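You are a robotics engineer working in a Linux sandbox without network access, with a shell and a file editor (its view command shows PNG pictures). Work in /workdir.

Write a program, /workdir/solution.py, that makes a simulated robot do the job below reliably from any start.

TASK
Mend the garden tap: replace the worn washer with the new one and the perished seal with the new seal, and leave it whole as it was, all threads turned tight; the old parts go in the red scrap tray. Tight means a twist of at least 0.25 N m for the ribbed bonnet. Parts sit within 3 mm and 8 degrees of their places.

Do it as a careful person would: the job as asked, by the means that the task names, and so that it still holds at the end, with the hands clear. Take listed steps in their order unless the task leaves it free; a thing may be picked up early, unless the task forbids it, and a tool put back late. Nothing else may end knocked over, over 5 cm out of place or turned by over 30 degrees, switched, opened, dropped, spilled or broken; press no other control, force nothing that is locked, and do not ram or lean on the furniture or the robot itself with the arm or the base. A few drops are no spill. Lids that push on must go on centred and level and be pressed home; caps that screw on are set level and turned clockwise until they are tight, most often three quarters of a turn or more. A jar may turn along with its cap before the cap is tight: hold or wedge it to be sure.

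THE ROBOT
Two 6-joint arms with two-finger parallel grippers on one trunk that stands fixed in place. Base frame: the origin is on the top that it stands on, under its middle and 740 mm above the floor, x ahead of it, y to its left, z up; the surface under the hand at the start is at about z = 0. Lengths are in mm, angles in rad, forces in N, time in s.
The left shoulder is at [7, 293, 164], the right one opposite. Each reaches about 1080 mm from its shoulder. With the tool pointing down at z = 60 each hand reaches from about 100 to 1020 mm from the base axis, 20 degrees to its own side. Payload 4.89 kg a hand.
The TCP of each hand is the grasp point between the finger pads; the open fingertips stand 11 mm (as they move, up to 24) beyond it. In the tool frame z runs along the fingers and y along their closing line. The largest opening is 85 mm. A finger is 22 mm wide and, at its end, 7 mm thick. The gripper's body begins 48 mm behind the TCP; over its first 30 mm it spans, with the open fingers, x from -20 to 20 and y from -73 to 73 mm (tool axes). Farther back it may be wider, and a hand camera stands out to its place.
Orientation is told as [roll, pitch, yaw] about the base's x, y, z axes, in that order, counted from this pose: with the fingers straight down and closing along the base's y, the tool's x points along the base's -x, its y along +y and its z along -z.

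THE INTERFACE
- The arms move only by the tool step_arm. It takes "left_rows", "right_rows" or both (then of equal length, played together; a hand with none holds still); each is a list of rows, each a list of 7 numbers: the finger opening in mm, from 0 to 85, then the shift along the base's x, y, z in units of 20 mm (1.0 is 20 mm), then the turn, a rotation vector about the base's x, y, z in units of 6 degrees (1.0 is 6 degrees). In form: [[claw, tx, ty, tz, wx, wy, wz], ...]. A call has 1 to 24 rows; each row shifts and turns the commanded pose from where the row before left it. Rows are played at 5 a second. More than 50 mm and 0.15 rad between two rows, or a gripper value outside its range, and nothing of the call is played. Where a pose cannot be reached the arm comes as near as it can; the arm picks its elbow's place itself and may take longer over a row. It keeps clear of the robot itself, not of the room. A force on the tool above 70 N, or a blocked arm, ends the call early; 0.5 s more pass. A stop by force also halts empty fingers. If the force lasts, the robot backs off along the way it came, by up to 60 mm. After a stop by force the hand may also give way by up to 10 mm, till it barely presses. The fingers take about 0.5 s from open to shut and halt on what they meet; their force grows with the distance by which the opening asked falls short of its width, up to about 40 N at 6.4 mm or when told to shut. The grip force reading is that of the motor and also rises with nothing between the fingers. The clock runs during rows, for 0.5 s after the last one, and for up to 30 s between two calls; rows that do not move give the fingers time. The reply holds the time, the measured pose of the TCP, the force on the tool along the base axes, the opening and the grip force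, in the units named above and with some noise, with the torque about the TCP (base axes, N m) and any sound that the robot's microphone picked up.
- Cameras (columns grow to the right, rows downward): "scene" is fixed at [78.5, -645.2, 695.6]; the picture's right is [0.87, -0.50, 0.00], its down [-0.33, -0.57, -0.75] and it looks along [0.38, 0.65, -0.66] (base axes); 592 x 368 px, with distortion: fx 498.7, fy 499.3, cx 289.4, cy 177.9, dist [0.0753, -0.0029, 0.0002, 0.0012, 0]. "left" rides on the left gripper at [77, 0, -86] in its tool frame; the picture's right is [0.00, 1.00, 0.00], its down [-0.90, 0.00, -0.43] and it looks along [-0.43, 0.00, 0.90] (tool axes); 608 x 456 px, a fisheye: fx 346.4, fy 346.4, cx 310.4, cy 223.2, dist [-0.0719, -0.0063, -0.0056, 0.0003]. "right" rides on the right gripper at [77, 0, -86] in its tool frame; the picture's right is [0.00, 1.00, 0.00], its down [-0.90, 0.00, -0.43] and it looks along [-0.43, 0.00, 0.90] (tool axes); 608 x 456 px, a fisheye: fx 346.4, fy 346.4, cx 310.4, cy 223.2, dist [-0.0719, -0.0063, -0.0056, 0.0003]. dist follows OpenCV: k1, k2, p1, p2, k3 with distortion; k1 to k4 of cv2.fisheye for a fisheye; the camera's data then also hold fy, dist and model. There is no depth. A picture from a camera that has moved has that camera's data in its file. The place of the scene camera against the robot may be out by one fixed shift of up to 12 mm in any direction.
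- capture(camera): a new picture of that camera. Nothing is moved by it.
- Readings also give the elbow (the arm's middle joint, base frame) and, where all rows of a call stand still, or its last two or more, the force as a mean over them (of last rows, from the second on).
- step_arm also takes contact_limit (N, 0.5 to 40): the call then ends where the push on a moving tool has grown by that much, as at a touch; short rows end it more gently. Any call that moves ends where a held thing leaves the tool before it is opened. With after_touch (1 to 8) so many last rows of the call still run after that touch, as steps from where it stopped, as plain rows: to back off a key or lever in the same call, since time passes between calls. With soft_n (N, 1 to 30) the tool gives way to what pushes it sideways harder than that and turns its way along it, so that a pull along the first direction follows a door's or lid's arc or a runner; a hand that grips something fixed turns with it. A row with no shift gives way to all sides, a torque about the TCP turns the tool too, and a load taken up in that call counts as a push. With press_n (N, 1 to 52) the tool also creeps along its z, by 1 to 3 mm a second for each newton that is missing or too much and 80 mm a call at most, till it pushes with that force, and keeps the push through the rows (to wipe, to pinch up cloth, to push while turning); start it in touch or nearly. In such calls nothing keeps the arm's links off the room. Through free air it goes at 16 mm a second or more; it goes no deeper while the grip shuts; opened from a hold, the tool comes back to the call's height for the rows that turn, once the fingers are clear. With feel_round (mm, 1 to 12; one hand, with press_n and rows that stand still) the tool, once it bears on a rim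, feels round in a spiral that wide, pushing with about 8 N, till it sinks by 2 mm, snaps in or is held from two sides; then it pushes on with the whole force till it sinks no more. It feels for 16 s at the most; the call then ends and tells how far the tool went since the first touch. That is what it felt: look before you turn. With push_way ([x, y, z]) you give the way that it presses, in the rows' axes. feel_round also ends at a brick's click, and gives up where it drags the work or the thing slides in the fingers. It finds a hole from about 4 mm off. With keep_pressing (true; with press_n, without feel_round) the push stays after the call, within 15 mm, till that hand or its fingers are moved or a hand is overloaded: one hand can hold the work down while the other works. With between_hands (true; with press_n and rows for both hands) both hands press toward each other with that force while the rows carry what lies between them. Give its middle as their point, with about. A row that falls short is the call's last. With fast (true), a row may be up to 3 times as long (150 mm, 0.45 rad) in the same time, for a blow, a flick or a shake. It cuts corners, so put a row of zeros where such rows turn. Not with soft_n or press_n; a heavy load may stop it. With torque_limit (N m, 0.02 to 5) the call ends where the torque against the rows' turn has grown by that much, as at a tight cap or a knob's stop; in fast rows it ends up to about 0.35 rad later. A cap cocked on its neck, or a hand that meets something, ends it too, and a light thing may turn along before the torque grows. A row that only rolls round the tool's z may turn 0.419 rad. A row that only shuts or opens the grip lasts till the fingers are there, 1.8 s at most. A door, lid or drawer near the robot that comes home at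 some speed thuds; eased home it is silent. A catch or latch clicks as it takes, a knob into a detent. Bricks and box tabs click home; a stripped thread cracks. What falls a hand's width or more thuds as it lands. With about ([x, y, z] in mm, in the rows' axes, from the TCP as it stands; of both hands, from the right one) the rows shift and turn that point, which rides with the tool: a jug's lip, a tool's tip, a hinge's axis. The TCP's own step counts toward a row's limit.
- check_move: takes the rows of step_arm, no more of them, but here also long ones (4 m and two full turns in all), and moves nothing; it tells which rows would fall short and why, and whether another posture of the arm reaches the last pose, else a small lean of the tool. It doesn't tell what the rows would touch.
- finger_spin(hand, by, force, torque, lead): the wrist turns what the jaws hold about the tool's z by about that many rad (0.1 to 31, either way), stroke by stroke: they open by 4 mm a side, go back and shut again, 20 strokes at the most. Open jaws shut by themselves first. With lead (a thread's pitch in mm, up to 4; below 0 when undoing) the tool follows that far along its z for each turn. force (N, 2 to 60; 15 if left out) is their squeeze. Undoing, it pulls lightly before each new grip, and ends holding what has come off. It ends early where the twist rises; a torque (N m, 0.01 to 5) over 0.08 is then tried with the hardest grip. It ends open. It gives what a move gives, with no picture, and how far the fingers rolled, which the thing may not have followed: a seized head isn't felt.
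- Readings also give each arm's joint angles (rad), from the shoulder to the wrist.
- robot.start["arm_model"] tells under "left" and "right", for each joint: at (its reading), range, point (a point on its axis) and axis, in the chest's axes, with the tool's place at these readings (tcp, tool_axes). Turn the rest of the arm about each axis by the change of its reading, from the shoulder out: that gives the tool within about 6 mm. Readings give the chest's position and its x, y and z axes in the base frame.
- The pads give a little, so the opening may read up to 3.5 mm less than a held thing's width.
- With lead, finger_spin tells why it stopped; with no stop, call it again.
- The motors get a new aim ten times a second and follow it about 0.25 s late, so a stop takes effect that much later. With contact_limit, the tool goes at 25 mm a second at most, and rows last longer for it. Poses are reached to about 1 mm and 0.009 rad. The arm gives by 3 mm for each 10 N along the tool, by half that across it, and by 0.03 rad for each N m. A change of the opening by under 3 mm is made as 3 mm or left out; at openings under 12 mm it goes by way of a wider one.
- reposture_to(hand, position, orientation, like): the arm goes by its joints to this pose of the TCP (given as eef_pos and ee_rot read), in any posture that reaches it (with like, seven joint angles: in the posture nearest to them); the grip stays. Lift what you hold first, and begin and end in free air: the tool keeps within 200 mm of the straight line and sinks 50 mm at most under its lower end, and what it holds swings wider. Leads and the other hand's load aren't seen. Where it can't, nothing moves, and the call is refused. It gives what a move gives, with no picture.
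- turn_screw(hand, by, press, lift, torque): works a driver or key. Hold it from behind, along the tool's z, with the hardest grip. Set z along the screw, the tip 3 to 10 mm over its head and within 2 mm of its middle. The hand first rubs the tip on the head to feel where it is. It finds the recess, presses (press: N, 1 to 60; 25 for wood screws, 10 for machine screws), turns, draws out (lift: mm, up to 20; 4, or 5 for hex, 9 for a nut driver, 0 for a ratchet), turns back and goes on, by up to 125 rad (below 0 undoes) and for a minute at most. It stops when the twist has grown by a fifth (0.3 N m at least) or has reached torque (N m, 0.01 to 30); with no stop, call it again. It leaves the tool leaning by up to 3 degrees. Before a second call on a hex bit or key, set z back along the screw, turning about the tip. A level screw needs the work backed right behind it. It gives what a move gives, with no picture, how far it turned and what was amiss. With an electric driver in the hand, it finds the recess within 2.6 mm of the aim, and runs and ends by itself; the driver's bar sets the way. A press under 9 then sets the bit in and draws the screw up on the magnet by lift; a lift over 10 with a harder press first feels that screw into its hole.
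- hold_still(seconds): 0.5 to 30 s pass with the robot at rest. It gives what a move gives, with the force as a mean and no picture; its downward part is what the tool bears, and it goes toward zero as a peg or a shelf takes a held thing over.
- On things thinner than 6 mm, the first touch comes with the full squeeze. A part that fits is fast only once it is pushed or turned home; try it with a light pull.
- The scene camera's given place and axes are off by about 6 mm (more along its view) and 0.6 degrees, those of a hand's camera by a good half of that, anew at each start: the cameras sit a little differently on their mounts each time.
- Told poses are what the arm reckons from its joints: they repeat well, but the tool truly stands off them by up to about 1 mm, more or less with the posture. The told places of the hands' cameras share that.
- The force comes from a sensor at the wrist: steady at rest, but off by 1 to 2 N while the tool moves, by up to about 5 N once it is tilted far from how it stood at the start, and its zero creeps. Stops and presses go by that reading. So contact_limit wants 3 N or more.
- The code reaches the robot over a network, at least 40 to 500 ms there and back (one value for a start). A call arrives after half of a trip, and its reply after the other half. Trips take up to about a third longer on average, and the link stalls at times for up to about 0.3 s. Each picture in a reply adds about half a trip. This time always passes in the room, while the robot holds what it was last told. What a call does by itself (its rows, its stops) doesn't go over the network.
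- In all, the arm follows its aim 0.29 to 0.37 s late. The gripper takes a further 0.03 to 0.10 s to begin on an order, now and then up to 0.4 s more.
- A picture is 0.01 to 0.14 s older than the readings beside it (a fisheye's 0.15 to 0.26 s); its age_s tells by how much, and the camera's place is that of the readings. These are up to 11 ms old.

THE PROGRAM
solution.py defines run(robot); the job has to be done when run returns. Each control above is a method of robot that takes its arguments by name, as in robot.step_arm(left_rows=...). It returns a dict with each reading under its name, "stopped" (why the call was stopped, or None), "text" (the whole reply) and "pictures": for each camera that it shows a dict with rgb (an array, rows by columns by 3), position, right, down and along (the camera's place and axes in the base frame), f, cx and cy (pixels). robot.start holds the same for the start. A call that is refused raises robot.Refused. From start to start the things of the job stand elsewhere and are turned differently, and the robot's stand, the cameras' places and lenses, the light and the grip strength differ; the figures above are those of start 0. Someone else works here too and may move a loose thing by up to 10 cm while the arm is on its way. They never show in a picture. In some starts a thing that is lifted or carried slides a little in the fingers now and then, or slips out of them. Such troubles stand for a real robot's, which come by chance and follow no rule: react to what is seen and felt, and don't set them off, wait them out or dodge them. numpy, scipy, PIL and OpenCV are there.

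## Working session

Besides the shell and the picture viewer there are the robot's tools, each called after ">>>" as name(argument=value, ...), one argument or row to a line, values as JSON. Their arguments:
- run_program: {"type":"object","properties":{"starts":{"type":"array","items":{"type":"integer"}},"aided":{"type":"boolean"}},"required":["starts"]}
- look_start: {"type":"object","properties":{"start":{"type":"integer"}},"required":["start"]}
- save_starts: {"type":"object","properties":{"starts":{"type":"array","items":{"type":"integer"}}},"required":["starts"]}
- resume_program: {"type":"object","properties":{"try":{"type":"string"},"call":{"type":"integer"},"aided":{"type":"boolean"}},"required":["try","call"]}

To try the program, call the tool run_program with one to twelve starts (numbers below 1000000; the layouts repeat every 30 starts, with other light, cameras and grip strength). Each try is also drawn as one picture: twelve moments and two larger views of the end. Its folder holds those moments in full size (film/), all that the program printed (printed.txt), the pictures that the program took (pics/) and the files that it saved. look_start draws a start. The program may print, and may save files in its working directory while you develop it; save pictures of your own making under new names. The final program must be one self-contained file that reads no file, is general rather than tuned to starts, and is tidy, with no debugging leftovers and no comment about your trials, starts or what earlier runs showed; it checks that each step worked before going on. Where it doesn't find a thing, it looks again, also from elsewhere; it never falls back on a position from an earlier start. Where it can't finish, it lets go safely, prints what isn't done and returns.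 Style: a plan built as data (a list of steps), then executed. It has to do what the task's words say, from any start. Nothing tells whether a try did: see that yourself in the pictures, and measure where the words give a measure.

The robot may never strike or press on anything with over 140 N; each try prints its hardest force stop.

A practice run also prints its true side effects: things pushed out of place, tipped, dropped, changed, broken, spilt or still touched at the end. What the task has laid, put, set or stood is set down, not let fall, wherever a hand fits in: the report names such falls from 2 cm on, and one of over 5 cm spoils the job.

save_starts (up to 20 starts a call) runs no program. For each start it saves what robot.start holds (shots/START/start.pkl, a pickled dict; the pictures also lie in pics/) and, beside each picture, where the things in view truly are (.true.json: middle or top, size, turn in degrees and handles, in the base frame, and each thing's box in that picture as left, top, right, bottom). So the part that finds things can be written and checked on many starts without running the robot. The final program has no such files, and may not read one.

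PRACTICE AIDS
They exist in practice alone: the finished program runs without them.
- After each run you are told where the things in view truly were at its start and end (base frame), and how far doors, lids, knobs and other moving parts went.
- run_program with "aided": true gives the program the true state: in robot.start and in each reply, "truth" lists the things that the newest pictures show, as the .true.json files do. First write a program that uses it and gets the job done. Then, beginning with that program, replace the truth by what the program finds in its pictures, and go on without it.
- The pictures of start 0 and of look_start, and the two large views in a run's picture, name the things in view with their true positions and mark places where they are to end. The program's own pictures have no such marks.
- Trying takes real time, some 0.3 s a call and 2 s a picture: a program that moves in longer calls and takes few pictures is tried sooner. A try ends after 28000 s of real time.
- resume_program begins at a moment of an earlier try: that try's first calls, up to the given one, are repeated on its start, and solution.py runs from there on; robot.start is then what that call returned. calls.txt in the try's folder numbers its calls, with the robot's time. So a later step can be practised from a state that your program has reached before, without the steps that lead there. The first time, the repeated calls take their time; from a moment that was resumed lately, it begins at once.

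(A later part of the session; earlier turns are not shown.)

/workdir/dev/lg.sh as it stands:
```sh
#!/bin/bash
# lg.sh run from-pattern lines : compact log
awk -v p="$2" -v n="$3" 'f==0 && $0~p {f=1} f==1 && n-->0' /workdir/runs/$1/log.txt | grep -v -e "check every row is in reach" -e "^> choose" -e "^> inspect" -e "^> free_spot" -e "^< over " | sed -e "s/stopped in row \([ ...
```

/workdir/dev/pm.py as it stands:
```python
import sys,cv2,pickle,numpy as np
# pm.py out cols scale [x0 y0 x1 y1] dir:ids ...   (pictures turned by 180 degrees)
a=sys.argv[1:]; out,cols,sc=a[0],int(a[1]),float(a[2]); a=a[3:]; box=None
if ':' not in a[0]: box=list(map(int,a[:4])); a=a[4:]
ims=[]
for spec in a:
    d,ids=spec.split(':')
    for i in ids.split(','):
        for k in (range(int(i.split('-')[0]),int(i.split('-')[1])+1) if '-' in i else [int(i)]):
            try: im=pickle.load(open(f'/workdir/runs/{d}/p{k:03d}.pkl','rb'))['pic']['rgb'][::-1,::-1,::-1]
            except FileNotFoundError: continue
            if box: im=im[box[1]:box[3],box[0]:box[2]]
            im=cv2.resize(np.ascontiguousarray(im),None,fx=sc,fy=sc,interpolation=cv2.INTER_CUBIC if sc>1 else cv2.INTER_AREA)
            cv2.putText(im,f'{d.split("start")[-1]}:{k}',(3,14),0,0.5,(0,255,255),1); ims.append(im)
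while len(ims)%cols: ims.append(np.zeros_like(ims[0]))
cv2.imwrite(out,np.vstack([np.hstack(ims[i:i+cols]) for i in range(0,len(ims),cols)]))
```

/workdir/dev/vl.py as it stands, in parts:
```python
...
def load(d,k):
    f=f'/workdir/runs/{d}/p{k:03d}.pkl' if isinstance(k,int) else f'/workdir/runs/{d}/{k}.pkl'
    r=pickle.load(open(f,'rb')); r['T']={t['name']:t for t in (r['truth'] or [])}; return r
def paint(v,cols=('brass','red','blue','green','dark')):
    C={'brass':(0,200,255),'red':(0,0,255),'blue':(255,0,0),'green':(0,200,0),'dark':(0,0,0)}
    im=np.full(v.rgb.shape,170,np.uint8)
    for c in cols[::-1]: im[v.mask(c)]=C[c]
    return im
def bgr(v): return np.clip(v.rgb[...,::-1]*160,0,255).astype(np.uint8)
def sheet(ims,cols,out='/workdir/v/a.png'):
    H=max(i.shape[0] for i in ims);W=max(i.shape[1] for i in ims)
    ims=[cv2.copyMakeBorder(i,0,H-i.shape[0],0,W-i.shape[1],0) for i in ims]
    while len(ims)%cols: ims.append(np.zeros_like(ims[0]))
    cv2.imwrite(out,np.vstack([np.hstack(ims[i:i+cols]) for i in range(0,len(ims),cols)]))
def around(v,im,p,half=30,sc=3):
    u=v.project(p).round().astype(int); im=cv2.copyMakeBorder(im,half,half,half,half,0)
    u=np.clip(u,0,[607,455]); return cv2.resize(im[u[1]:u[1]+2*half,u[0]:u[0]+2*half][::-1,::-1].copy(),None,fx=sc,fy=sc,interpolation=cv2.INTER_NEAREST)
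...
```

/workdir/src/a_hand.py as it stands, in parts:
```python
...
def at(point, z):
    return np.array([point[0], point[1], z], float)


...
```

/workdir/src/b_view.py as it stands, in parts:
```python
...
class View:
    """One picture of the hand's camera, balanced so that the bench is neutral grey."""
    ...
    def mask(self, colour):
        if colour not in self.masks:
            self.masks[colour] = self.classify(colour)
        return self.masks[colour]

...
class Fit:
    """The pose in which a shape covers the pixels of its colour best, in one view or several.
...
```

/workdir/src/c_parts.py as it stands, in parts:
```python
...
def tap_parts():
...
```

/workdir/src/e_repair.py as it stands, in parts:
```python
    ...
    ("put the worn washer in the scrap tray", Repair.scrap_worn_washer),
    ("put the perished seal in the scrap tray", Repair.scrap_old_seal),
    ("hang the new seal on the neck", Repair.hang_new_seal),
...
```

```bash
cd /workdir; dev/lg.sh 045_start34 "^> scrap_old_seal" 60
```

```text
> scrap_old_seal [] 
> raise_old_seal [] 
  #130 step10 t255 [268.8,-50.9,130.2] [~,-1.567] F [-0.1,0.3,0.1] Tz 0.01 w 31.6  
  #131 step2 t257 [268.3,-49.3,130.2] [~,-1.567] F [0.3,0.3,-0.3] Tz 0.01 w 31.6  
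  #132 step2 t258 [268.9,-50.8,130.2] [~,-1.567] F [0.2,0.4,-0.4] Tz 0.0 w 31.6  
  #133 step15 t262 [268.9,-51.1,115.0] [~,-1.566] F [0.0,0.1,0.8] Tz 0.01 w 31.6 {cl: 8.0} ['TOUCH 15']
  #134 step2 t264 [268.8,-50.0,120.0] [~,-1.576] F [0.3,0.3,-0.3] Tz 0.0 w 46.4  
  #135 step2 t265 [268.9,-49.8,110.3] [~,-1.576] F [0.2,0.3,0.1] Tz 0.0 w 46.4  
  #136 step2 t266 [268.3,-50.8,109.2] [~,-1.576] F [0.1,0.2,0.2] Tz 0.02 w 46.4  
  #137 step2 t268 [268.7,-49.8,109.3] [~,-1.576] F [0.1,0.2,-0.2] Tz 0.01 w 46.4  
  #138 step3 t270 [268.3,-49.8,109.3] [~,-1.574] F [-3.9,0.4,2.3] Tz 0.16 w 36.7  
  #139 step4 t271 [269.0,-49.8,120.7] [~,-1.574] F [-0.8,0.2,-0.2] Tz -0.01 w 36.7  
  #140 step6 t274 [269.0,-39.5,118.3] [0.004,-0.443,-1.576] F [-1.6,-1.5,0.9] Tz 0.07 w 36.7  
  #141 step2 t275 [268.9,-39.5,118.2] [0.002,-0.441,-1.576] F [-1.7,-1.8,6.5] Tz 0.06 w 36.7  
  #142 step2 t277 [268.9,-39.5,118.2] [0.003,-0.44,-1.576] F [-0.8,-0.4,0.5] Tz 0.08 w 44.1  
  #143 step1 t278 [268.8,-39.3,146.7] [0.003,-0.438,-1.576] F [-0.1,-0.1,-0.2] Tz 0.02 w 44.1  
> grasp_wall ['old seal',[268.71,-50.33,100.0],[0.0,0.43,0.9],4.97,0.26,10.5] 
  #144 step17 t282 [272.2,-60.2,144.0] [~,0.258] F [0.0,0.6,-0.3] Tz 0.01 w 17.9  
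  #145 step2 t284 [270.8,-60.9,144.1] [~,0.258] F [0.3,0.6,-0.4] Tz 0.01 w 17.9  
  #146 step2 t285 [271.2,-59.9,143.9] [~,0.258] F [0.6,0.7,-0.4] Tz 0.01 w 17.9  
  #147 step16 t288 [271.4,-59.9,126.3] [~,0.258] F [0.2,0.3,0.1] Tz 0.0 w 17.9 {cl: 3.0} ['TOUCH 10']
  #148 step1 t290 [271.4,-59.9,126.3] [~,0.258] F [0.1,0.4,0.3] Tz 0.02 w 17.9  
> grasp ['old seal',[268.71,-50.33,100.0],[0.0,0.43,0.9]] 
  #149 step2 t291 [273.2,-62.3,126.5] [~,0.244] F [5.8,-8.3,0.2] Tz -0.37 w 7.4  
< grasp True
> draw_out ['old seal',25.0,5.0] 
  #150 step6 t292 [271.4,-59.5,138.2] [~,0.258] F [-0.2,0.7,-0.4] Tz 0.01 w 0.0  ['stopped in row 3 (right hand): the held thing left the tool; the commanded pose is now the measured one']
  #151 step2 t294 [271.5,-59.6,138.2] [~,0.258] F [-0.1,0.6,-0.7] Tz 0.0 w 0.0  
<! draw_out Trouble('the old seal slipped out of the fingers')
<! grasp_wall Trouble('the old seal slipped out of the fingers')
<! scrap_old_seal Trouble('the old seal slipped out of the fingers')
> recover [] 
  #152 step1 t295 [271.5,-59.7,156.5] [~,0.258] F [0.1,0.4,-0.8] Tz 0.01 w 0.0  
> scrap_old_seal [] 
<! scrap_old_seal Trouble('the old seal is not in the tray')
> recover [] 
> scrap_old_seal [] 
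<! scrap_old_seal Trouble('the old seal is not in the tray')
> recover [] 
```

```bash
cd /workdir; python dev/pm.py v/a.png 4 1.6 170 60 440 300 045_start30:14,15,16,18 045_start34:15 045_start37:15 045_start42:15 045_start42:16; cat > dev/t7.py <<'E'
from vl import *
ims=[]
for d,k in [('045_start30',15),('045_start34',15),('045_start37',15),('045_start42',15)]:
    r=load(d,k); v=View(r['pic'],np.zeros(6)); t=r['T']['worn washer']['centre']
    ims.append(np.vstack([around(v,bgr(v),t,50,4),around(v,paint(v),t,50,4)]))
    f=Fit([v],tap_parts()['worn washer'].shape,at(t,22),blurs=(5,2.5,1.2)); print(t,f.foot,f.score,f.alone,f.seen)
sheet(ims,4,'/workdir/v/b.png')
E
cd dev; python t7.py
```

```text
[308.0, -209.0, 38.0] [ 306.29 -209.12   22.  ] 0.6957345971563981 1.0 1.0
[355.0, -221.0, 38.0] [ 357.85 -222.15   22.  ] 0.9797297297297297 1.0 0.9904397705544933
[348.0, -84.0, 38.0] [348.37 -84.53  22.  ] 0.9229268292682927 1.0 0.9818007662835249
[388.0, -167.0, 38.0] [ 391.46 -168.12   22.  ] 0.85 1.0 1.0
```

View /workdir/v/b.png

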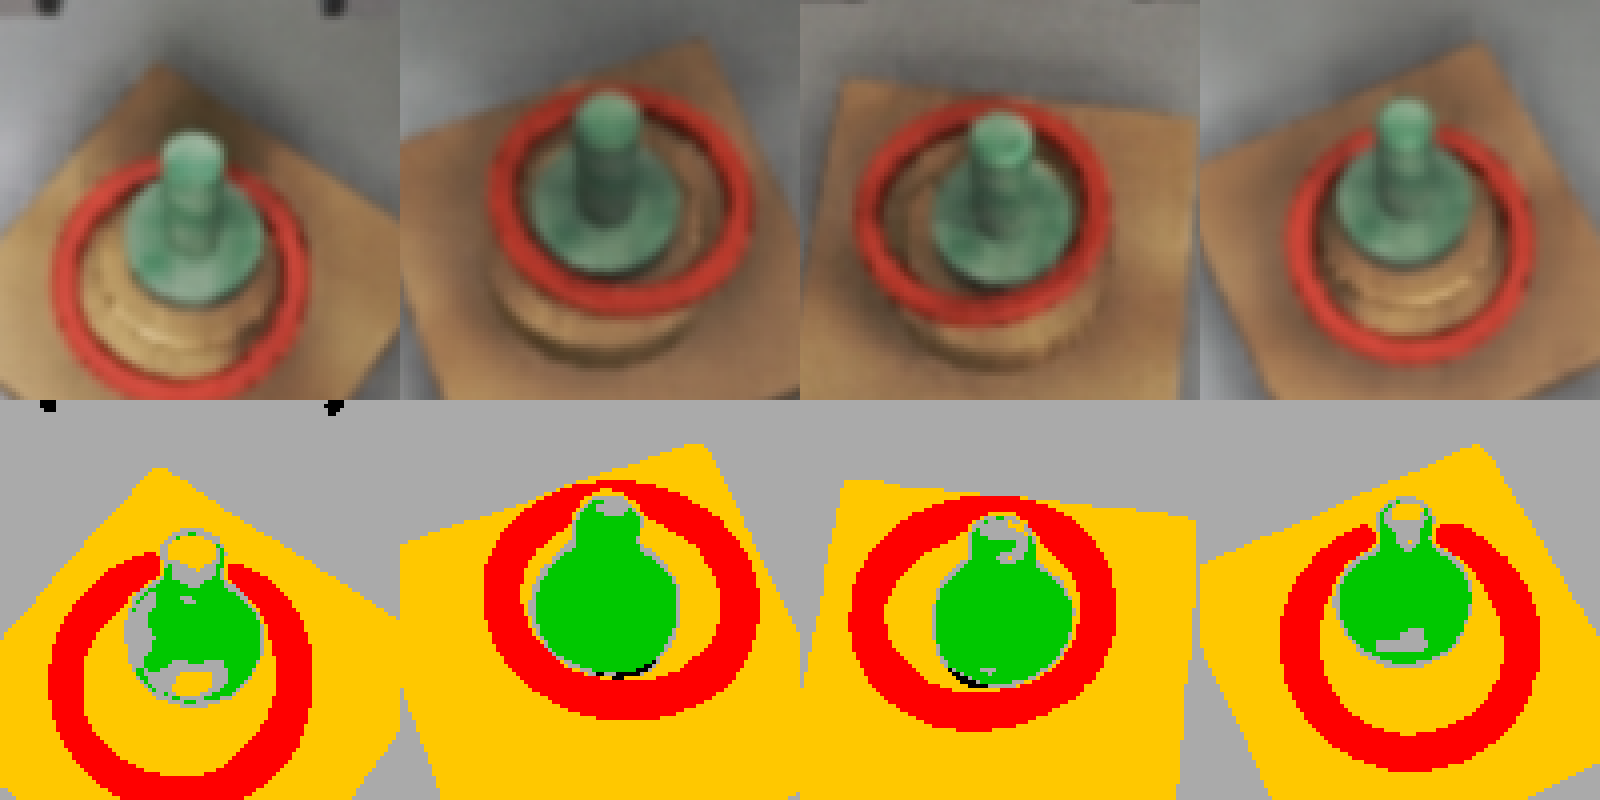

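```bash
cd /workdir; dev/lg.sh 045_start37 "^> scrap_old_seal" 150 170
```

```text
> scrap_old_seal [] 
> raise_old_seal [] 
  #133 step10 t277 [217.7,-50.7,129.6] [~,-1.572] F [-0.3,0.7,0.8] Tz 0.0 w 31.6  
  #134 step2 t278 [217.7,-50.6,129.7] [~,-1.572] F [-0.7,0.7,0.1] Tz -0.01 w 31.6  
  #135 step2 t280 [218.2,-49.3,129.6] [~,-1.572] F [-0.4,0.8,0.2] Tz -0.01 w 31.6  
  #136 step15 t284 [218.0,-49.5,115.4] [~,-1.572] F [0.0,0.5,1.4] Tz 0.0 w 31.6 {cl: 8.0} ['TOUCH 15']
  #137 step2 t286 [217.6,-50.8,120.0] [~,-1.572] F [0.0,0.5,-0.5] Tz 0.0 w 46.4  
  #138 step2 t287 [218.1,-50.5,110.1] [~,-1.572] F [-0.5,0.5,0.4] Tz -0.01 w 46.4  
  #139 step3 t289 [218.3,-50.6,110.2] [~,-1.572] F [-0.4,0.2,0.6] Tz 0.01 w 36.8  
  #140 step4 t291 [217.9,-50.7,121.0] [~,-1.572] F [-0.6,0.9,-0.6] Tz -0.02 w 36.8  
  #141 step6 t294 [217.7,-39.4,119.0] [-0.004,-0.436,-1.573] F [0.1,0.2,-0.4] Tz -0.03 w 36.8  
  #142 step2 t295 [218.1,-39.3,118.5] [0.0,-0.437,-1.574] F [0.3,-0.4,4.1] Tz -0.02 w 36.8  
  #143 step2 t297 [217.9,-39.3,118.5] [0.0,-0.437,-1.574] F [0.0,0.2,-0.2] Tz -0.02 w 44.0  
  #144 step1 t299 [218.0,-39.7,146.9] [0.0,-0.435,-1.574] F [0.2,0.2,-0.5] Tz -0.04 w 44.0  
> grasp_wall ['old seal',[217.91,-50.17,100.0],[0.0,0.43,0.9],4.97,0.26,10.5] 
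  #145 step17 t303 [220.5,-60.4,144.3] [~,0.263] F [-0.2,1.2,-0.1] Tz 0.0 w 18.0  
  #146 step16 t306 [220.8,-60.5,125.7] [~,0.262] F [0.1,0.2,1.0] Tz 0.01 w 18.0 {cl: 3.0} ['TOUCH 11']
  #147 step1 t308 [220.8,-60.5,125.7] [~,0.262] F [0.1,0.1,0.5] Tz 0.0 w 18.0  
> grasp ['old seal',[217.91,-50.17,100.0],[0.0,0.43,0.9]] 
  #148 step2 t309 [221.1,-60.3,126.8] [~,0.262] F [0.6,1.0,0.0] Tz 0.0 w 8.4  
< grasp True
> draw_out ['old seal',25.0,5.0] 
  #149 step5 t311 [220.5,-60.7,151.4] [~,0.262] F [0.0,0.9,-0.5] Tz -0.01 w 8.4  
< grasp_wall True
  #150 step1 t313 [220.9,-60.6,155.9] [~,0.262] F [-0.5,0.4,0.0] Tz -0.02 w 8.4  
> over_tray [-24.0] 
> over [[238.69,175.2,4.0]] 
< choose [245.64,188.04,30.0,2.62,0.0,0.0]
  #152 step18 t318 [245.8,187.5,156.4] [~,2.618] F [-0.7,0.1,-0.3] Tz 0.0 w 8.4  
  #153 PIC 18 newwash[237,-224,16] newseal[351,-82,22]/9 spindle[124,68,30] bonnet[312,20,19] handwhe[119,-88,11] worwash[238,230,20] perseal[240,176,130]/26 tray[238,200
< inspect ['View',[[10.56,0.0,-18.55],[~,-0.0],0.45,0.75]]
< over_tray [245.64,188.04,30.0,2.62,0.0,0.0]
> set_down [[245.64,188.04,30.0,2.62,0.0,0.0],'tray'] 
  #154 step3 t321 [246.2,187.9,52.2] [~,2.618] F [-0.3,0.1,0.2] Tz 0.01 w 8.4  
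  #155 step13 t323 [246.2,187.7,39.5] [~,2.618] F [0.1,0.6,0.3] Tz -0.02 w 8.4 {cl: 3.0} ['TOUCH 5l']
> release ['tray'] 
  #156 step2 t324 [246.3,187.8,39.9] [~,2.618] F [0.4,0.4,0.1] Tz -0.01 w 18.0  
  #157 step2 t326 [246.3,187.9,60.6] [~,2.618] F [-1.0,0.9,-0.5] Tz -0.01 w 18.0  
  #158 step2 t327 [246.2,187.6,100.9] [~,2.618] F [-0.4,0.8,-0.4] Tz 0.01 w 18.0  
> seen_in_tray ['old seal'] 
  #159 PIC 19 newwash[237,-224,16] newseal[351,-82,22]/9 spindle[124,68,30] bonnet[312,20,19] handwhe[119,-88,11] worwash[238,230,20] perseal[240,178,6] tray[238,200,11] 
< seen_in_tray ('FIT',[239.66,177.92,6.0],[~,1.0],0.0,0.6,1.0,1.0)
STATE after scrap_old_seal call 159
> hang_new_seal [] 
> take_new_seal [] 
> find_bobbin [] 
< choose [351.45,-81.78,140.0,0.0,0.0,0.0]
  #161 step23 t335 [351.1,-82.1,140.2] [~,0.0] F [-0.5,0.5,0.6] Tz 0.0 w 46.0  
  #162 PIC 20 newwash[237,-224,16] newseal[351,-82,22]/9 spindle[124,68,30] bonnet[312,20,19] handwhe[119,-88,11] worwash[238,230,20] perseal[240,178,6] block[348,-85,11]
< find_bobbin [('FIT',[351.16,-82.72,22.3],[0.04,0.1,0.99],6.01,1.0,1.0,1.0),-0.02]
> grasp_wall ['new seal',[351.16,-82.72,22.3],[0.04,0.1,0.99],-2.48,-0.91,14.0] 
  #163 step11 t339 [339.2,-90.9,66.5] [~,-0.906] F [-0.6,0.3,0.2] Tz 0.01 w 18.0  
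  #164 step2 t340 [340.6,-91.5,66.7] [~,-0.904] F [-0.9,0.2,0.0] Tz 0.0 w 18.0  
  #165 step2 t342 [340.6,-91.5,66.7] [~,-0.904] F [-0.7,0.4,0.0] Tz -0.01 w 18.0  
  #166 step16 t346 [340.5,-91.5,46.0] [~,-0.904] F [-0.6,0.7,0.7] Tz 0.0 w 18.0 {cl: 3.0} ['TOUCH 13']
  #167 step1 t347 [340.5,-91.5,46.0] [~,-0.904] F [-0.5,0.9,0.6] Tz 0.01 w 18.0  
> grasp ['new seal',[351.16,-82.72,22.3],[0.04,0.1,0.99]] 
  #168 step2 t349 [339.6,-91.8,46.4] [~,-0.904] F [-0.2,1.1,0.4] Tz 0.0 w 8.4  
< grasp True
> draw_out ['new seal',25.0,5.0] 
  #169 step5 t351 [339.9,-91.5,71.7] [~,-0.904] F [-0.3,0.5,-1.1] Tz -0.01 w 8.4  
< grasp_wall True
  #170 step10 t354 [217.7,-55.2,156.5] [-0.255,0.049,-0.026] F [0.0,-0.3,0.2] Tz -0.03 w 8.4  
  #171 PIC 21 newwash[237,-224,16] newseal[217,-47,129]/23 spindle[124,68,30] bonnet[312,20,19] handwhe[119,-88,11] worwash[238,230,20] perseal[240,178,6] block[348,-85,1
  #172 step2 t356 [216.9,-55.9,138.4] [-0.248,0.014,-0.009] F [-0.4,-0.3,0.2] Tz 0.01 w 8.4  
  #173 step12 t359 [217.4,-55.6,129.7] [-0.248,0.015,-0.009] F [-0.1,0.1,-0.7] Tz 0.02 w 8.4 {cl: 3.0} ['TOUCH 10']
  #174 step2 t360 [217.5,-56.1,130.0] [-0.245,0.012,-0.009] F [2.2,3.3,-0.5] Tz 0.01 w 8.4  
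> release ['tap'] {'opening': 13.0}
  #175 step2 t362 [217.0,-57.4,130.1] [-0.245,0.012,-0.009] F [-0.8,0.5,-0.2] Tz 0.02 w 13.2  
  #176 step2 t364 [217.2,-57.3,150.6] [-0.245,0.012,-0.009] F [-0.4,0.4,-0.4] Tz -0.01 w 13.2  
> seal_on_neck [] 
  #177 step3 t365 [217.6,-50.7,166.5] [~,0.0] F [-0.6,0.4,-0.4] Tz -0.01 w 46.4  
  #178 PIC 22 newwash[237,-224,16] newseal[217,-48,98]/28 spindle[124,68,30] bonnet[312,20,19] handwhe[119,-88,11] worwash[238,230,20] perseal[240,178,6] block[348,-85,11
  #179 step6 t369 [217.7,-49.8,165.1] [~,-1.571] F [-0.2,1.0,-0.1] Tz 0.0 w 46.4  
  #180 PIC 23 newwash[237,-224,16] newseal[217,-48,98]/28 spindle[124,68,30] bonnet[312,20,19] handwhe[119,-88,11] worwash[238,230,20] perseal[240,178,6] block[348,-85,11
< seal_on_neck ('FIT',[217.67,-48.73,99.85],[-0.18,0.41,0.9],26.43,0.99,1.0,0.93)
STATE after hang_new_seal call 180
> drop_in ['new washer'] 
> offer ['new washer',0.0,88.0,2.5] 
> fetch ['new washer'] 
< choose [237.52,-224.32,44.5,-1.57,0.0,0.0]
  #182 step7 t373 [236.4,-224.1,105.0] [~,-1.576] F [-0.4,0.4,-0.1] Tz 0.02 w 24.4  
  #183 PIC 24 newwash[237,-224,16] newseal[217,-48,98]/28 spindle[124,68,30] bonnet[312,20,19] handwhe[119,-88,11] perseal[240,178,6] block[348,-85,11] tray[238,200,11]
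> sight ['View','new washer'] 
< sight True
   at [ 237.97 -224.47    0.  ]
  #184 step2 t375 [238.1,-224.5,68.6] [~,-1.567] F [-0.9,0.1,-0.2] Tz -0.01 w 24.4  
  #185 step8 t378 [238.1,-224.9,44.3] [~,-1.567] F [-0.4,0.3,0.0] Tz 0.01 w 24.4 {cl: 4.0} 
> grasp ['new washer',[237.97,-224.47,0.0]] 
  #186 step2 t379 [238.1,-224.8,44.3] [~,-1.567] F [-0.3,0.2,0.1] Tz 0.01 w 8.0  
< grasp True
  #187 step16 t384 [219.1,-50.4,178.7] [~,-0.003] F [-0.8,0.1,0.3] Tz -0.01 w 8.0  
  #188 PIC 25 newwash[218,-51,151] newseal[217,-48,98]/28 spindle[124,68,30] bonnet[312,20,19] handwhe[119,-88,11] worwash[238,230,20] perseal[240,178,6] block[348,-85,11
< inspect ['View',[[7.78,0.0,-8.54],[-0.12,-0.0,-0.01],1.0,0.8]]
  #189 step2 t386 [218.6,-51.0,158.0] [~,-0.003] F [-0.7,0.3,-0.3] Tz 0.02 w 8.0  
  #190 step2 t388 [218.2,-50.2,158.2] [~,-0.003] F [-0.5,0.8,-0.2] Tz 0.02 w 8.0  
  #191 step13 t391 [218.3,-49.9,132.3] [~,-0.005] F [-0.6,1.0,1.0] Tz 0.0 w 8.0 {cl: 4.0} ['TOUCH 11']
> release ['tap'] 
  #192 step2 t393 [218.3,-49.9,132.3] [~,-0.003] F [-0.7,1.1,0.6] Tz 0.01 w 23.6  
  #193 step3 t394 [218.1,-50.1,152.9] [~,-0.003] F [0.2,1.4,0.0] Tz -0.01 w 23.6  
STATE after drop_in call 193
> seat_new_seal [] 
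> seal_on_neck [] 
  #194 step2 t396 [217.6,-50.2,165.3] [~,0.002] F [-0.4,0.6,-0.8] Tz -0.02 w 46.4  
  #195 PIC 26 newwash[217,-50,104] newseal[218,-49,98]/25 spindle[124,68,30] bonnet[312,20,19] handwhe[119,-88,11] worwash[238,230,20] perseal[240,178,6] block[348,-85,11
  #196 step8 t399 [217.7,-50.2,164.8] [~,-1.565] F [-0.1,0.8,0.3] Tz 0.01 w 46.4  
  #197 PIC 27 newwash[217,-50,104] newseal[218,-49,98]/25 spindle[124,68,30] bonnet[312,20,19] handwhe[119,-88,11] worwash[238,230,20] perseal[240,178,6] block[348,-85,11
< seal_on_neck ('FIT',[217.76,-49.06,100.09],[-0.17,0.37,0.91],23.93,0.99,1.0,0.93)
  #198 step8 t403 [208.3,-28.8,150.4] [0.0,-0.415,-1.135] F [-1.2,0.6,-0.3] Tz 0.04 w 46.4  
  #199 step5 t405 [215.3,-43.3,115.1] [0.0,-0.415,-1.135] F [-1.3,0.9,0.0] Tz 0.05 w 46.4  
  #200 step3 t407 [215.3,-43.2,115.3] [0.0,-0.415,-1.137] F [-0.8,1.0,0.5] Tz 0.0 w 37.6  
  #201 step8 t410 [218.0,-50.0,118.6] [~,-1.142] F [0.8,0.0,-1.9] Tz -0.01 w 37.6  
  #202 step5 t412 [218.2,-50.0,110.2] [~,-1.142] F [-0.2,0.4,1.3] Tz 0.03 w 37.6 {cl: 5.0} 
  #203 step2 t414 [218.6,-49.9,108.9] [~,-1.142] F [-0.4,1.2,-0.5] Tz 0.01 w 44.0  
  #204 step3 t415 [217.7,-49.6,149.3] [~,-1.142] F [-0.4,1.1,-0.7] Tz -0.02 w 44.0  
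> seal_on_neck [] 
  #205 step5 t417 [217.7,-49.5,164.9] [~,-1.574] F [0.0,0.3,0.2] Tz -0.01 w 46.8  
  #206 PIC 28 newwash[217,-50,104] newseal[218,-49,90] spindle[124,68,30] bonnet[312,20,19] handwhe[119,-88,11] worwash[238,230,20] perseal[240,178,6] block[348,-85,11] t
  #207 step8 t421 [217.9,-50.4,165.0] [~,0.002] F [0.2,1.4,0.4] Tz 0.02 w 46.8  
  #208 PIC 29 newwash[217,-50,104] newseal[218,-49,90] spindle[124,68,30] bonnet[312,20,19] handwhe[119,-88,11] worwash[238,230,20] perseal[240,178,6] block[348,-85,11] t
< seal_on_neck ('FIT',[218.32,-49.6,90.96],[~,1.0],1.3,0.98,1.0,0.65)
STATE after seat_new_seal call 208
> drop_in ['spindle'] 
> offer ['spindle','function',94.5,2.5] 
> fetch ['spindle'] 
< choose [123.97,67.9,55.5,0.0,0.0,0.0]
  #210 step8 t425 [123.5,67.8,122.1] [~,0.0] F [0.4,1.0,-0.2] Tz 0.01 w 32.0  
  #211 PIC 30 newwash[217,-50,104] newseal[218,-49,90] spindle[124,68,30] bonnet[312,20,19] handwhe[119,-88,11] worwash[238,230,20] perseal[240,178,6] tray[238,200,11] bl
> sight ['View','spindle'] 
< sight True
   at [125.22  67.64   0.  ]
  #212 step2 t428 [125.3,67.4,96.4] [~,0.0] F [0.7,0.4,0.5] Tz -0.01 w 32.0  
  #213 step11 t431 [125.1,67.5,54.9] [~,0.0] F [-0.3,0.8,0.6] Tz 0.01 w 32.0 {cl: 4.0} 
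> grasp ['spindle',[125.22,67.64,0.0]] 
  #214 step2 t433 [125.2,67.5,55.0] [~,0.0] F [-0.5,0.9,0.9] Tz 0.01 w 12.4  
< grasp True
  #215 step17 t437 [217.9,-50.0,202.4] [~,-1.571] F [-0.2,1.1,-1.6] Tz 0.0 w 12.4  
  #216 PIC 31 newwash[217,-50,104] newseal[218,-49,90] spindle[218,-49,177] bonnet[312,20,19] handwhe[119,-88,11] worwash[238,230,20] perseal[240,178,6] block[348,-85,11]
```

```bash
cd /workdir; dev/lg.sh 045_start37 "#216 PIC" 150 150
```

```text
  #216 PIC 31 newwash[217,-50,104] newseal[218,-49,90] spindle[218,-49,177] bonnet[312,20,19] handwhe[119,-88,11] worwash[238,230,20] perseal[240,178,
< inspect ['View',[[13.01,0.0,-15.79],[~,-0.0],1.0,0.95]]
  #217 step2 t439 [217.7,-50.1,182.2] [~,-1.571] F [-0.6,1.0,-0.5] Tz 0.01 w 12.4  
  #218 step14 t443 [217.8,-49.8,149.6] [~,-1.571] F [-0.4,-0.3,0.5] Tz 0.01 w 12.4 {cl: 4.0} ['TOUCH 12']
> release ['tap'] 
  #219 step2 t444 [217.8,-49.8,149.6] [~,-1.571] F [-0.1,-0.3,0.4] Tz 0.01 w 32.4  
  #220 step4 t446 [217.3,-50.2,186.4] [~,-1.571] F [0.2,0.3,-0.9] Tz -0.01 w 32.4  
STATE after drop_in call 220
> screw_on_bonnet [] 
> stroke [] 
< stroke [-1.8,3.4]
> offer ['bonnet',3.4,99.9,3.0] 
> fetch ['bonnet'] 
< choose [312.87,20.01,24.6,-0.52,0.0,0.0]
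  #223 step13 t451 [313.2,19.3,104.7] [~,-0.529] F [-0.5,0.1,0.4] Tz 0.0 w 56.4  
  #224 PIC 32 newwash[218,-50,104] newseal[218,-49,90] spindle[217,-49,125] bonnet[312,20,19] handwhe[119,-88,11] worwash[238,230,20] perseal[240,178,
> sight ['View','bonnet'] 
< sight True
   at [313.59  18.89   0.  ]
  #225 step2 t453 [313.8,18.9,73.6] [~,-0.522] F [0.2,0.4,0.2] Tz 0.0 w 56.4  
  #226 step12 t457 [313.8,18.8,23.8] [~,-0.522] F [-0.2,0.3,0.1] Tz 0.01 w 56.4 {cl: 4.0} 
> grasp ['bonnet',[313.59,18.89,0.0]] 
  #227 step2 t459 [313.7,18.8,23.9] [~,-0.522] F [-0.2,0.7,-0.1] Tz -0.01 w 38.0  
< grasp True
  #228 step24 t464 [249.0,-28.8,204.4] [~,2.129] F [0.3,0.8,-1.2] Tz -0.01 w 38.0  
  #229 step10 t468 [217.6,-51.3,204.8] [~,-2.885] F [0.2,0.7,-1.6] Tz 0.01 w 38.0  
  #230 PIC 33 newwash[218,-50,104] newseal[218,-49,90] spindle[217,-49,125] bonnet[220,-51,199] handwhe[119,-88,11] worwash[238,230,20] perseal[240,17
< inspect ['View',[[13.09,0.0,-18.73],[0.24,-0.0,-0.03],1.0,1.0]]
  #231 step2 t470 [217.7,-50.5,184.5] [~,-2.885] F [0.1,0.5,-0.7] Tz 0.01 w 38.0  
  #232 step20 t474 [217.1,-49.9,124.5] [~,-2.887] F [-0.5,0.4,-1.5] Tz -0.01 w 38.0 {cl: 4.0} ['TOUCH 17']
  #233 step1 t476 [217.1,-50.0,124.8] [~,-2.885] F [-4.1,2.2,-1.1] Tz 0.0 w 38.0  
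  #234 step15 t481 [217.8,-50.8,122.3] [~,-1.8] F [-1.7,0.3,-3.1] Tz 0.03 w 37.6 {'torque_limit': 0.12} 
  #235 step1 t482 [218.2,-50.6,122.5] [~,-1.8] F [-0.5,0.3,-0.2] Tz 0.0 w 50.0  
  #236 step14 t486 [218.0,-50.4,122.4] [~,-2.883] F [-0.7,0.3,-1.2] Tz 0.0 w 50.0  
  #237 step1 t488 [217.9,-49.6,122.8] [~,-2.885] F [-1.3,3.9,-0.5] Tz 0.0 w 37.6  
  #238 step15 t493 [217.9,-50.2,121.1] [~,-1.802] F [-0.7,0.2,-0.3] Tz 0.03 w 37.6 {'torque_limit': 0.12} 
  #239 step1 t495 [217.9,-50.2,121.1] [~,-1.802] F [-0.2,0.0,-0.2] Tz 0.01 w 50.0  
  #240 step14 t498 [217.7,-50.7,121.2] [~,-2.882] F [-0.2,0.1,0.4] Tz 0.0 w 50.0  
  #241 step1 t501 [217.7,-49.7,121.7] [~,-2.885] F [-1.5,3.6,-0.7] Tz -0.01 w 38.0  
  #242 step15 t506 [218.0,-49.9,120.0] [~,-1.801] F [-1.7,0.1,-0.6] Tz 0.03 w 38.0 {'torque_limit': 0.12} 
  #243 step1 t507 [218.0,-49.9,120.0] [~,-1.801] F [-0.7,0.0,0.0] Tz 0.0 w 50.0  
  #244 step14 t511 [217.9,-50.4,119.5] [~,-2.885] F [0.1,0.1,0.2] Tz -0.01 w 50.0  
  #245 step1 t513 [217.7,-49.5,119.8] [~,-2.883] F [-1.3,3.8,0.2] Tz 0.0 w 38.0  
  #246 step24 t521 [217.9,-50.0,118.0] [~,-1.803] F [-1.8,3.0,2.9] Tz 0.04 w 38.0 {'torque_limit': 0.12} 
  #247 step1 t522 [217.9,-50.0,118.0] [~,-1.804] F [-1.8,2.1,3.6] Tz -0.01 w 38.0 {'torque_limit': 0.12} 
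  #248 step1 t524 [218.2,-50.7,117.7] [~,-1.804] F [-0.9,0.3,0.0] Tz 0.0 w 50.0  
  #249 step14 t528 [218.2,-50.5,117.2] [~,-2.885] F [-0.2,0.4,-0.1] Tz 0.01 w 50.0  
  #250 step1 t530 [218.1,-49.6,117.9] [~,-2.887] F [-1.0,3.7,-0.2] Tz -0.01 w 38.0  
  #251 step24 t537 [218.3,-50.0,116.5] [~,-1.143] F [-0.1,0.3,0.5] Tz -0.74 w 37.6 {'torque_limit': 0.12} ['stopped in row 23 (right hand): the torque
  #252 step1 t538 [218.3,-50.0,116.4] [~,-1.121] F [0.1,0.1,0.7] Tz 0.0 w 50.0  
  #253 step1 t540 [218.1,-50.0,117.3] [~,-1.12] F [-0.7,0.1,-0.2] Tz -0.01 w 50.0  
  #254 step3 t541 [217.9,-50.0,117.2] [~,-0.277] F [0.2,0.5,-0.4] Tz 0.01 w 50.0  
  #255 step2 t543 [218.0,-49.7,117.4] [~,-0.277] F [-1.0,0.2,3.9] Tz -0.04 w 38.8  
  #256 step1 t544 [217.5,-49.4,117.5] [~,-0.312] F [2.0,3.2,-0.3] Tz 0.54 w 38.8  
  #257 step1 t546 [217.6,-49.4,117.4] [~,-0.363] F [0.4,4.2,-0.1] Tz 0.5 w 38.8  
> release ['tap'] 
  #258 step2 t548 [217.6,-49.4,117.4] [~,-0.368] F [0.2,0.6,-0.5] Tz 0.01 w 56.0  
  #259 step5 t550 [217.6,-49.9,161.7] [~,-0.377] F [-0.8,0.5,-0.5] Tz -0.01 w 56.0  
STATE after screw_on_bonnet call 259
> press_on_handwheel [] 
> offer ['handwheel','function',142.0,13.0] 
> fetch ['handwheel'] 
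< choose [119.89,-87.95,22.7,0.0,0.0,0.0]
  #261 step8 t553 [119.5,-87.7,105.2] [~,0.023] F [0.3,0.1,0.7] Tz 0.02 w 60.0  
  #262 PIC 34 newwash[218,-50,104] newseal[218,-49,90] spindle[218,-49,125] bonnet[218,-50,110] handwhe[119,-88,11] worwash[238,230,20] perseal[240,17
> sight ['View','handwheel'] 
< sight True
   at [118.95 -88.84   0.  ]
  #263 step3 t556 [118.8,-89.2,58.5] [~,0.014] F [0.0,0.4,0.6] Tz 0.01 w 60.0  
  #264 step10 t559 [118.9,-89.1,22.9] [~,0.004] F [0.0,-0.3,-0.2] Tz 0.0 w 60.0 {cl: 4.0} 
> grasp ['handwheel',[118.95,-88.84,0.0]] 
  #265 step2 t560 [118.9,-89.2,23.0] [~,0.004] F [0.0,0.0,-0.1] Tz 0.0 w 40.4  
< grasp True
  #266 step18 t565 [217.1,-49.9,203.7] [~,-1.557] F [-0.3,0.2,0.4] Tz 0.0 w 40.4  
  #267 PIC 35 newwash[218,-50,104] newseal[218,-49,90] spindle[218,-49,125] bonnet[218,-50,110] handwhe[217,-50,192] worwash[238,230,20] perseal[240,1
< inspect ['View',[[11.2,-0.0,-17.53],[0.29,-0.0,-0.04],1.0,1.0]]
  #268 step2 t567 [217.6,-50.8,185.5] [~,-1.555] F [0.5,0.2,0.1] Tz 0.02 w 40.4  
  #269 step2 t569 [218.3,-49.8,185.1] [~,-1.555] F [-0.8,0.8,0.1] Tz -0.02 w 40.4  
  #270 step2 t570 [217.2,-49.9,184.9] [~,-1.555] F [0.2,0.4,0.2] Tz -0.01 w 40.4  
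  #271 step11 t572 [217.7,-49.4,175.7] [~,-1.555] F [0.1,0.6,-1.0] Tz -0.01 w 40.4 {cl: 4.0} ['TOUCH 4l']
  #272 step2 t574 [216.9,-50.1,173.3] [~,-1.564] F [-0.6,0.5,-1.2] Tz 0.01 w 40.4  
  #273 step2 t576 [217.3,-50.1,171.2] [~,-1.564] F [0.4,0.3,0.0] Tz 0.01 w 40.4  
  #274 step2 t577 [217.3,-50.1,168.2] [~,-1.564] F [0.6,0.2,0.4] Tz 0.0 w 40.4  
  #275 step2 t578 [217.5,-50.0,166.3] [~,-1.564] F [-0.7,0.0,0.4] Tz 0.01 w 40.4  
  #276 step2 t580 [217.3,-49.6,164.6] [~,-1.564] F [0.1,1.1,3.0] Tz 0.02 w 40.4  
  #277 step2 t581 [217.5,-49.4,164.5] [~,-1.564] F [-0.1,-0.1,8.2] Tz 0.01 w 40.4  
  #278 step2 t583 [218.2,-49.6,164.4] [~,-1.564] F [-1.5,0.3,15.6] Tz 0.02 w 40.4  
  #279 step2 t584 [218.3,-49.4,164.3] [~,-1.564] F [-0.6,0.7,20.4] Tz 0.01 w 40.4  
  #280 step2 t586 [218.1,-49.0,163.6] [~,-1.564] F [-2.7,-3.0,27.9] Tz 0.01 w 40.4  ['heard: snap']
  #281 step1 t587 [217.7,-50.0,163.4] [~,-1.564] F [0.9,2.9,0.6] Tz 0.01 w 40.4  
> release ['tap'] 
  #282 step2 t589 [217.4,-50.4,164.2] [~,-1.564] F [-0.2,0.3,-0.2] Tz 0.0 w 60.8  
  #283 step4 t591 [217.1,-50.6,195.0] [~,-1.564] F [0.5,0.1,-0.6] Tz -0.02 w 60.8  
STATE after press_on_handwheel call 283
> stand_clear [] 
  #284 step1 t592 [217.4,-50.2,211.1] [~,-1.564] F [-0.3,0.3,-0.7] Tz -0.01 w 60.8  
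  #285 step13 t596 [217.6,-50.6,260.8] [~,0.0] F [0.0,0.5,-0.6] Tz -0.01 w 85.2  
  #286 PIC 36 newwash[218,-50,104] newseal[218,-49,90] spindle[218,-50,125] bonnet[218,-50,110] handwhe[218,-50,152] worwash[238,230,20] perseal[240,1
STATE after stand_clear call 286
```

View /workdir/runs/045_start37/film.png

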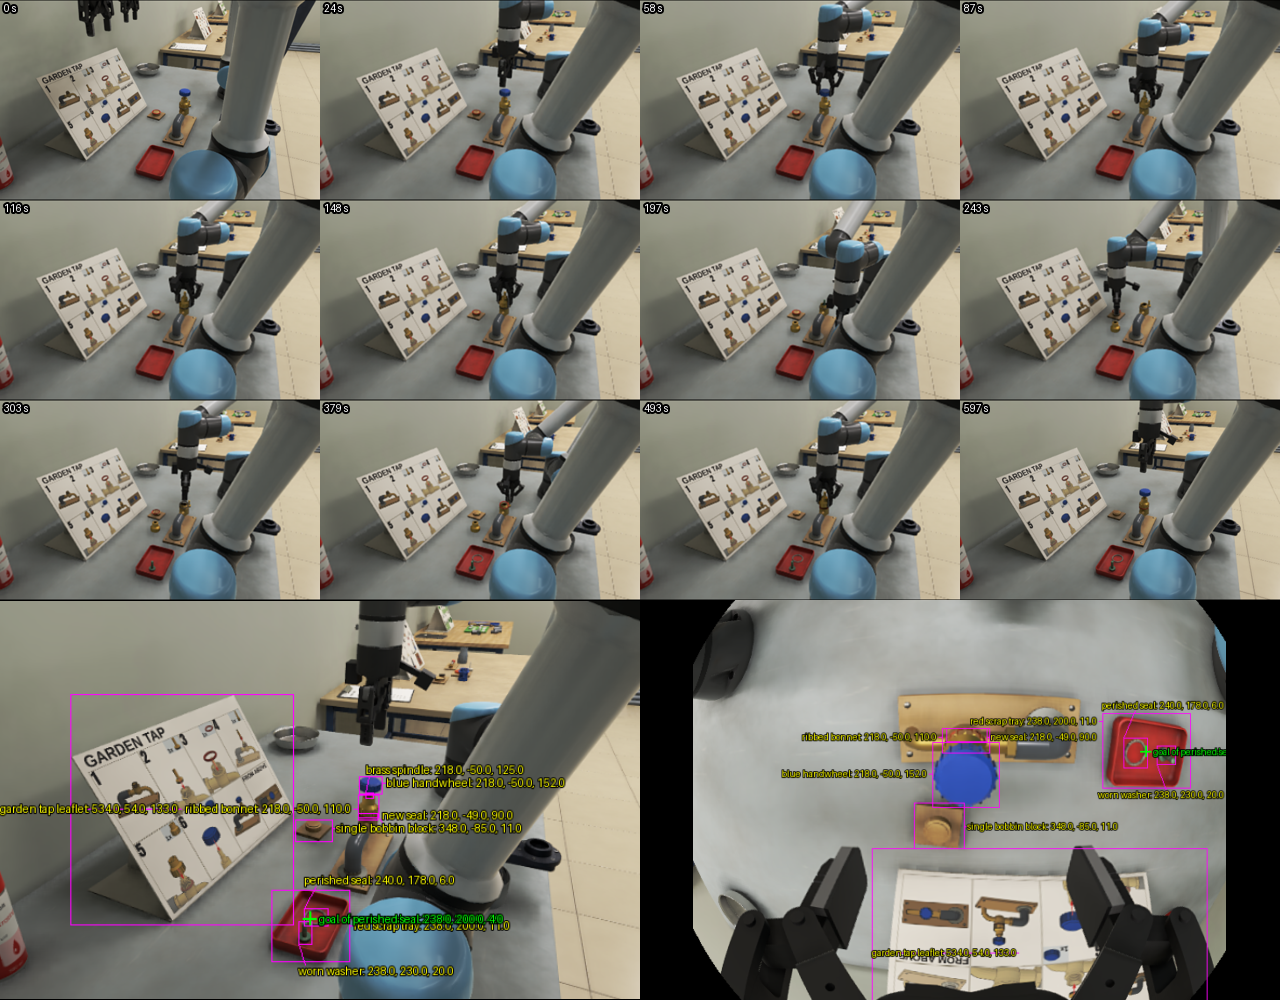

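```bash
cd /workdir; sed -i 's/return ((green - red) \/ scale > 0.08) \& (green > blue) \& (self.light < 0.9)/return ((green - red) \/ scale > 0.06) \& (green > blue)/' src/b_view.py; cd dev; python t7.py; cat > t8.py <<'E'
from vl import *
ims=[]
L=[('045_start30',14),('045_start34',14),('045_start37',14),('045_start42',14),('045_start37',18),('045_start42',18),('045_start37',19),('045_start42',19)]
for d,k in L:
    r=load(d,k); v=View(r['pic'],np.zeros(6)); t=r['T'].get('perished seal')
    if not t: continue
    t=t['centre']
    ims.append(np.vstack([around(v,bgr(v),t,70,2),around(v,np.uint8(v.mask('dull'))[...,None].repeat(3,2)*255,t,70,2),around(v,paint(v),t,70,2)]))
sheet(ims,8,'/workdir/v/b.png')
E
python t8.py
```

```text
[308.0, -209.0, 38.0] [ 306.28 -208.31   22.  ] 0.9962157048249763 1.0 1.0
[355.0, -221.0, 38.0] [ 358.05 -222.18   22.  ] 1.0 1.0 0.9923809523809524
[348.0, -84.0, 38.0] [348.56 -84.53  22.  ] 0.9777562862669246 1.0 0.9923224568138196
[388.0, -167.0, 38.0] [ 391.6  -168.12   22.  ] 0.951969260326609 1.0 1.0
```

View /workdir/v/b.png

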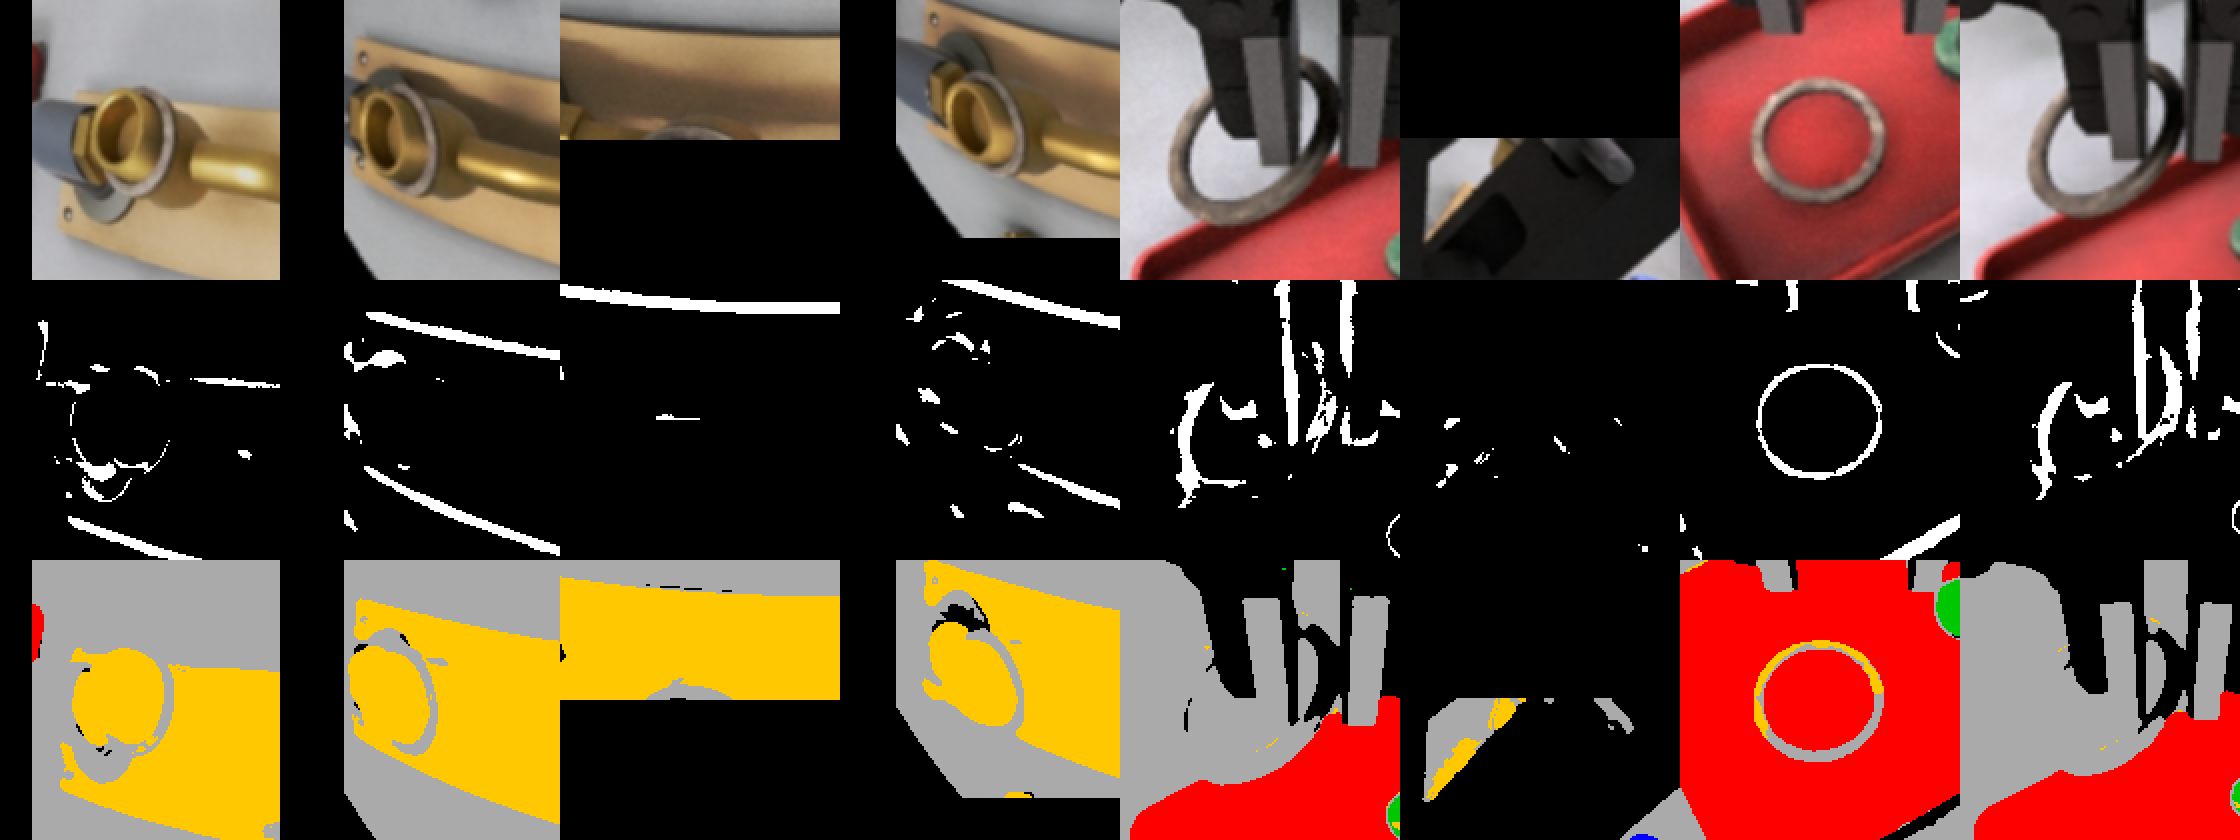

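```bash
cd /workdir/dev; cat > t8.py <<'E'
from vl import *
ims=[]
L=[('045_start30',14),('045_start34',14),('045_start42',14),('045_start37',18),('045_start42',18),('045_start37',19),('045_start37',24),('045_start37',28),('045_start42',30)]
def dull(v):
    red, green, blue = np.moveaxis(v.rgb, 2, 0); scale=v.light+0.15
    redness = (red - green - 0.8 * np.maximum(green - blue, 0)) / scale
    yellow = (red + green) / 2 - blue > 0.24 * scale
    vivid = yellow | (redness>0.2)
    around = cv2.medianBlur(np.uint8(np.clip(np.where(vivid, 2.5, v.light) * 100, 0, 255)), 41) / 100
    return ~vivid & (red-blue>0.04*scale) & (v.light<0.88*around)
for d,k in L:
    r=load(d,k); v=View(r['pic'],np.zeros(6)); t=r['T'].get('perished seal')
    if not t: continue
    t=t['centre']
    ims.append(np.vstack([around(v,bgr(v),t,55,2),around(v,np.uint8(dull(v))[...,None].repeat(3,2)*255,t,55,2)]))
sheet(ims,9,'/workdir/v/b.png')
E
python t8.py
```

```text
(no output)
```

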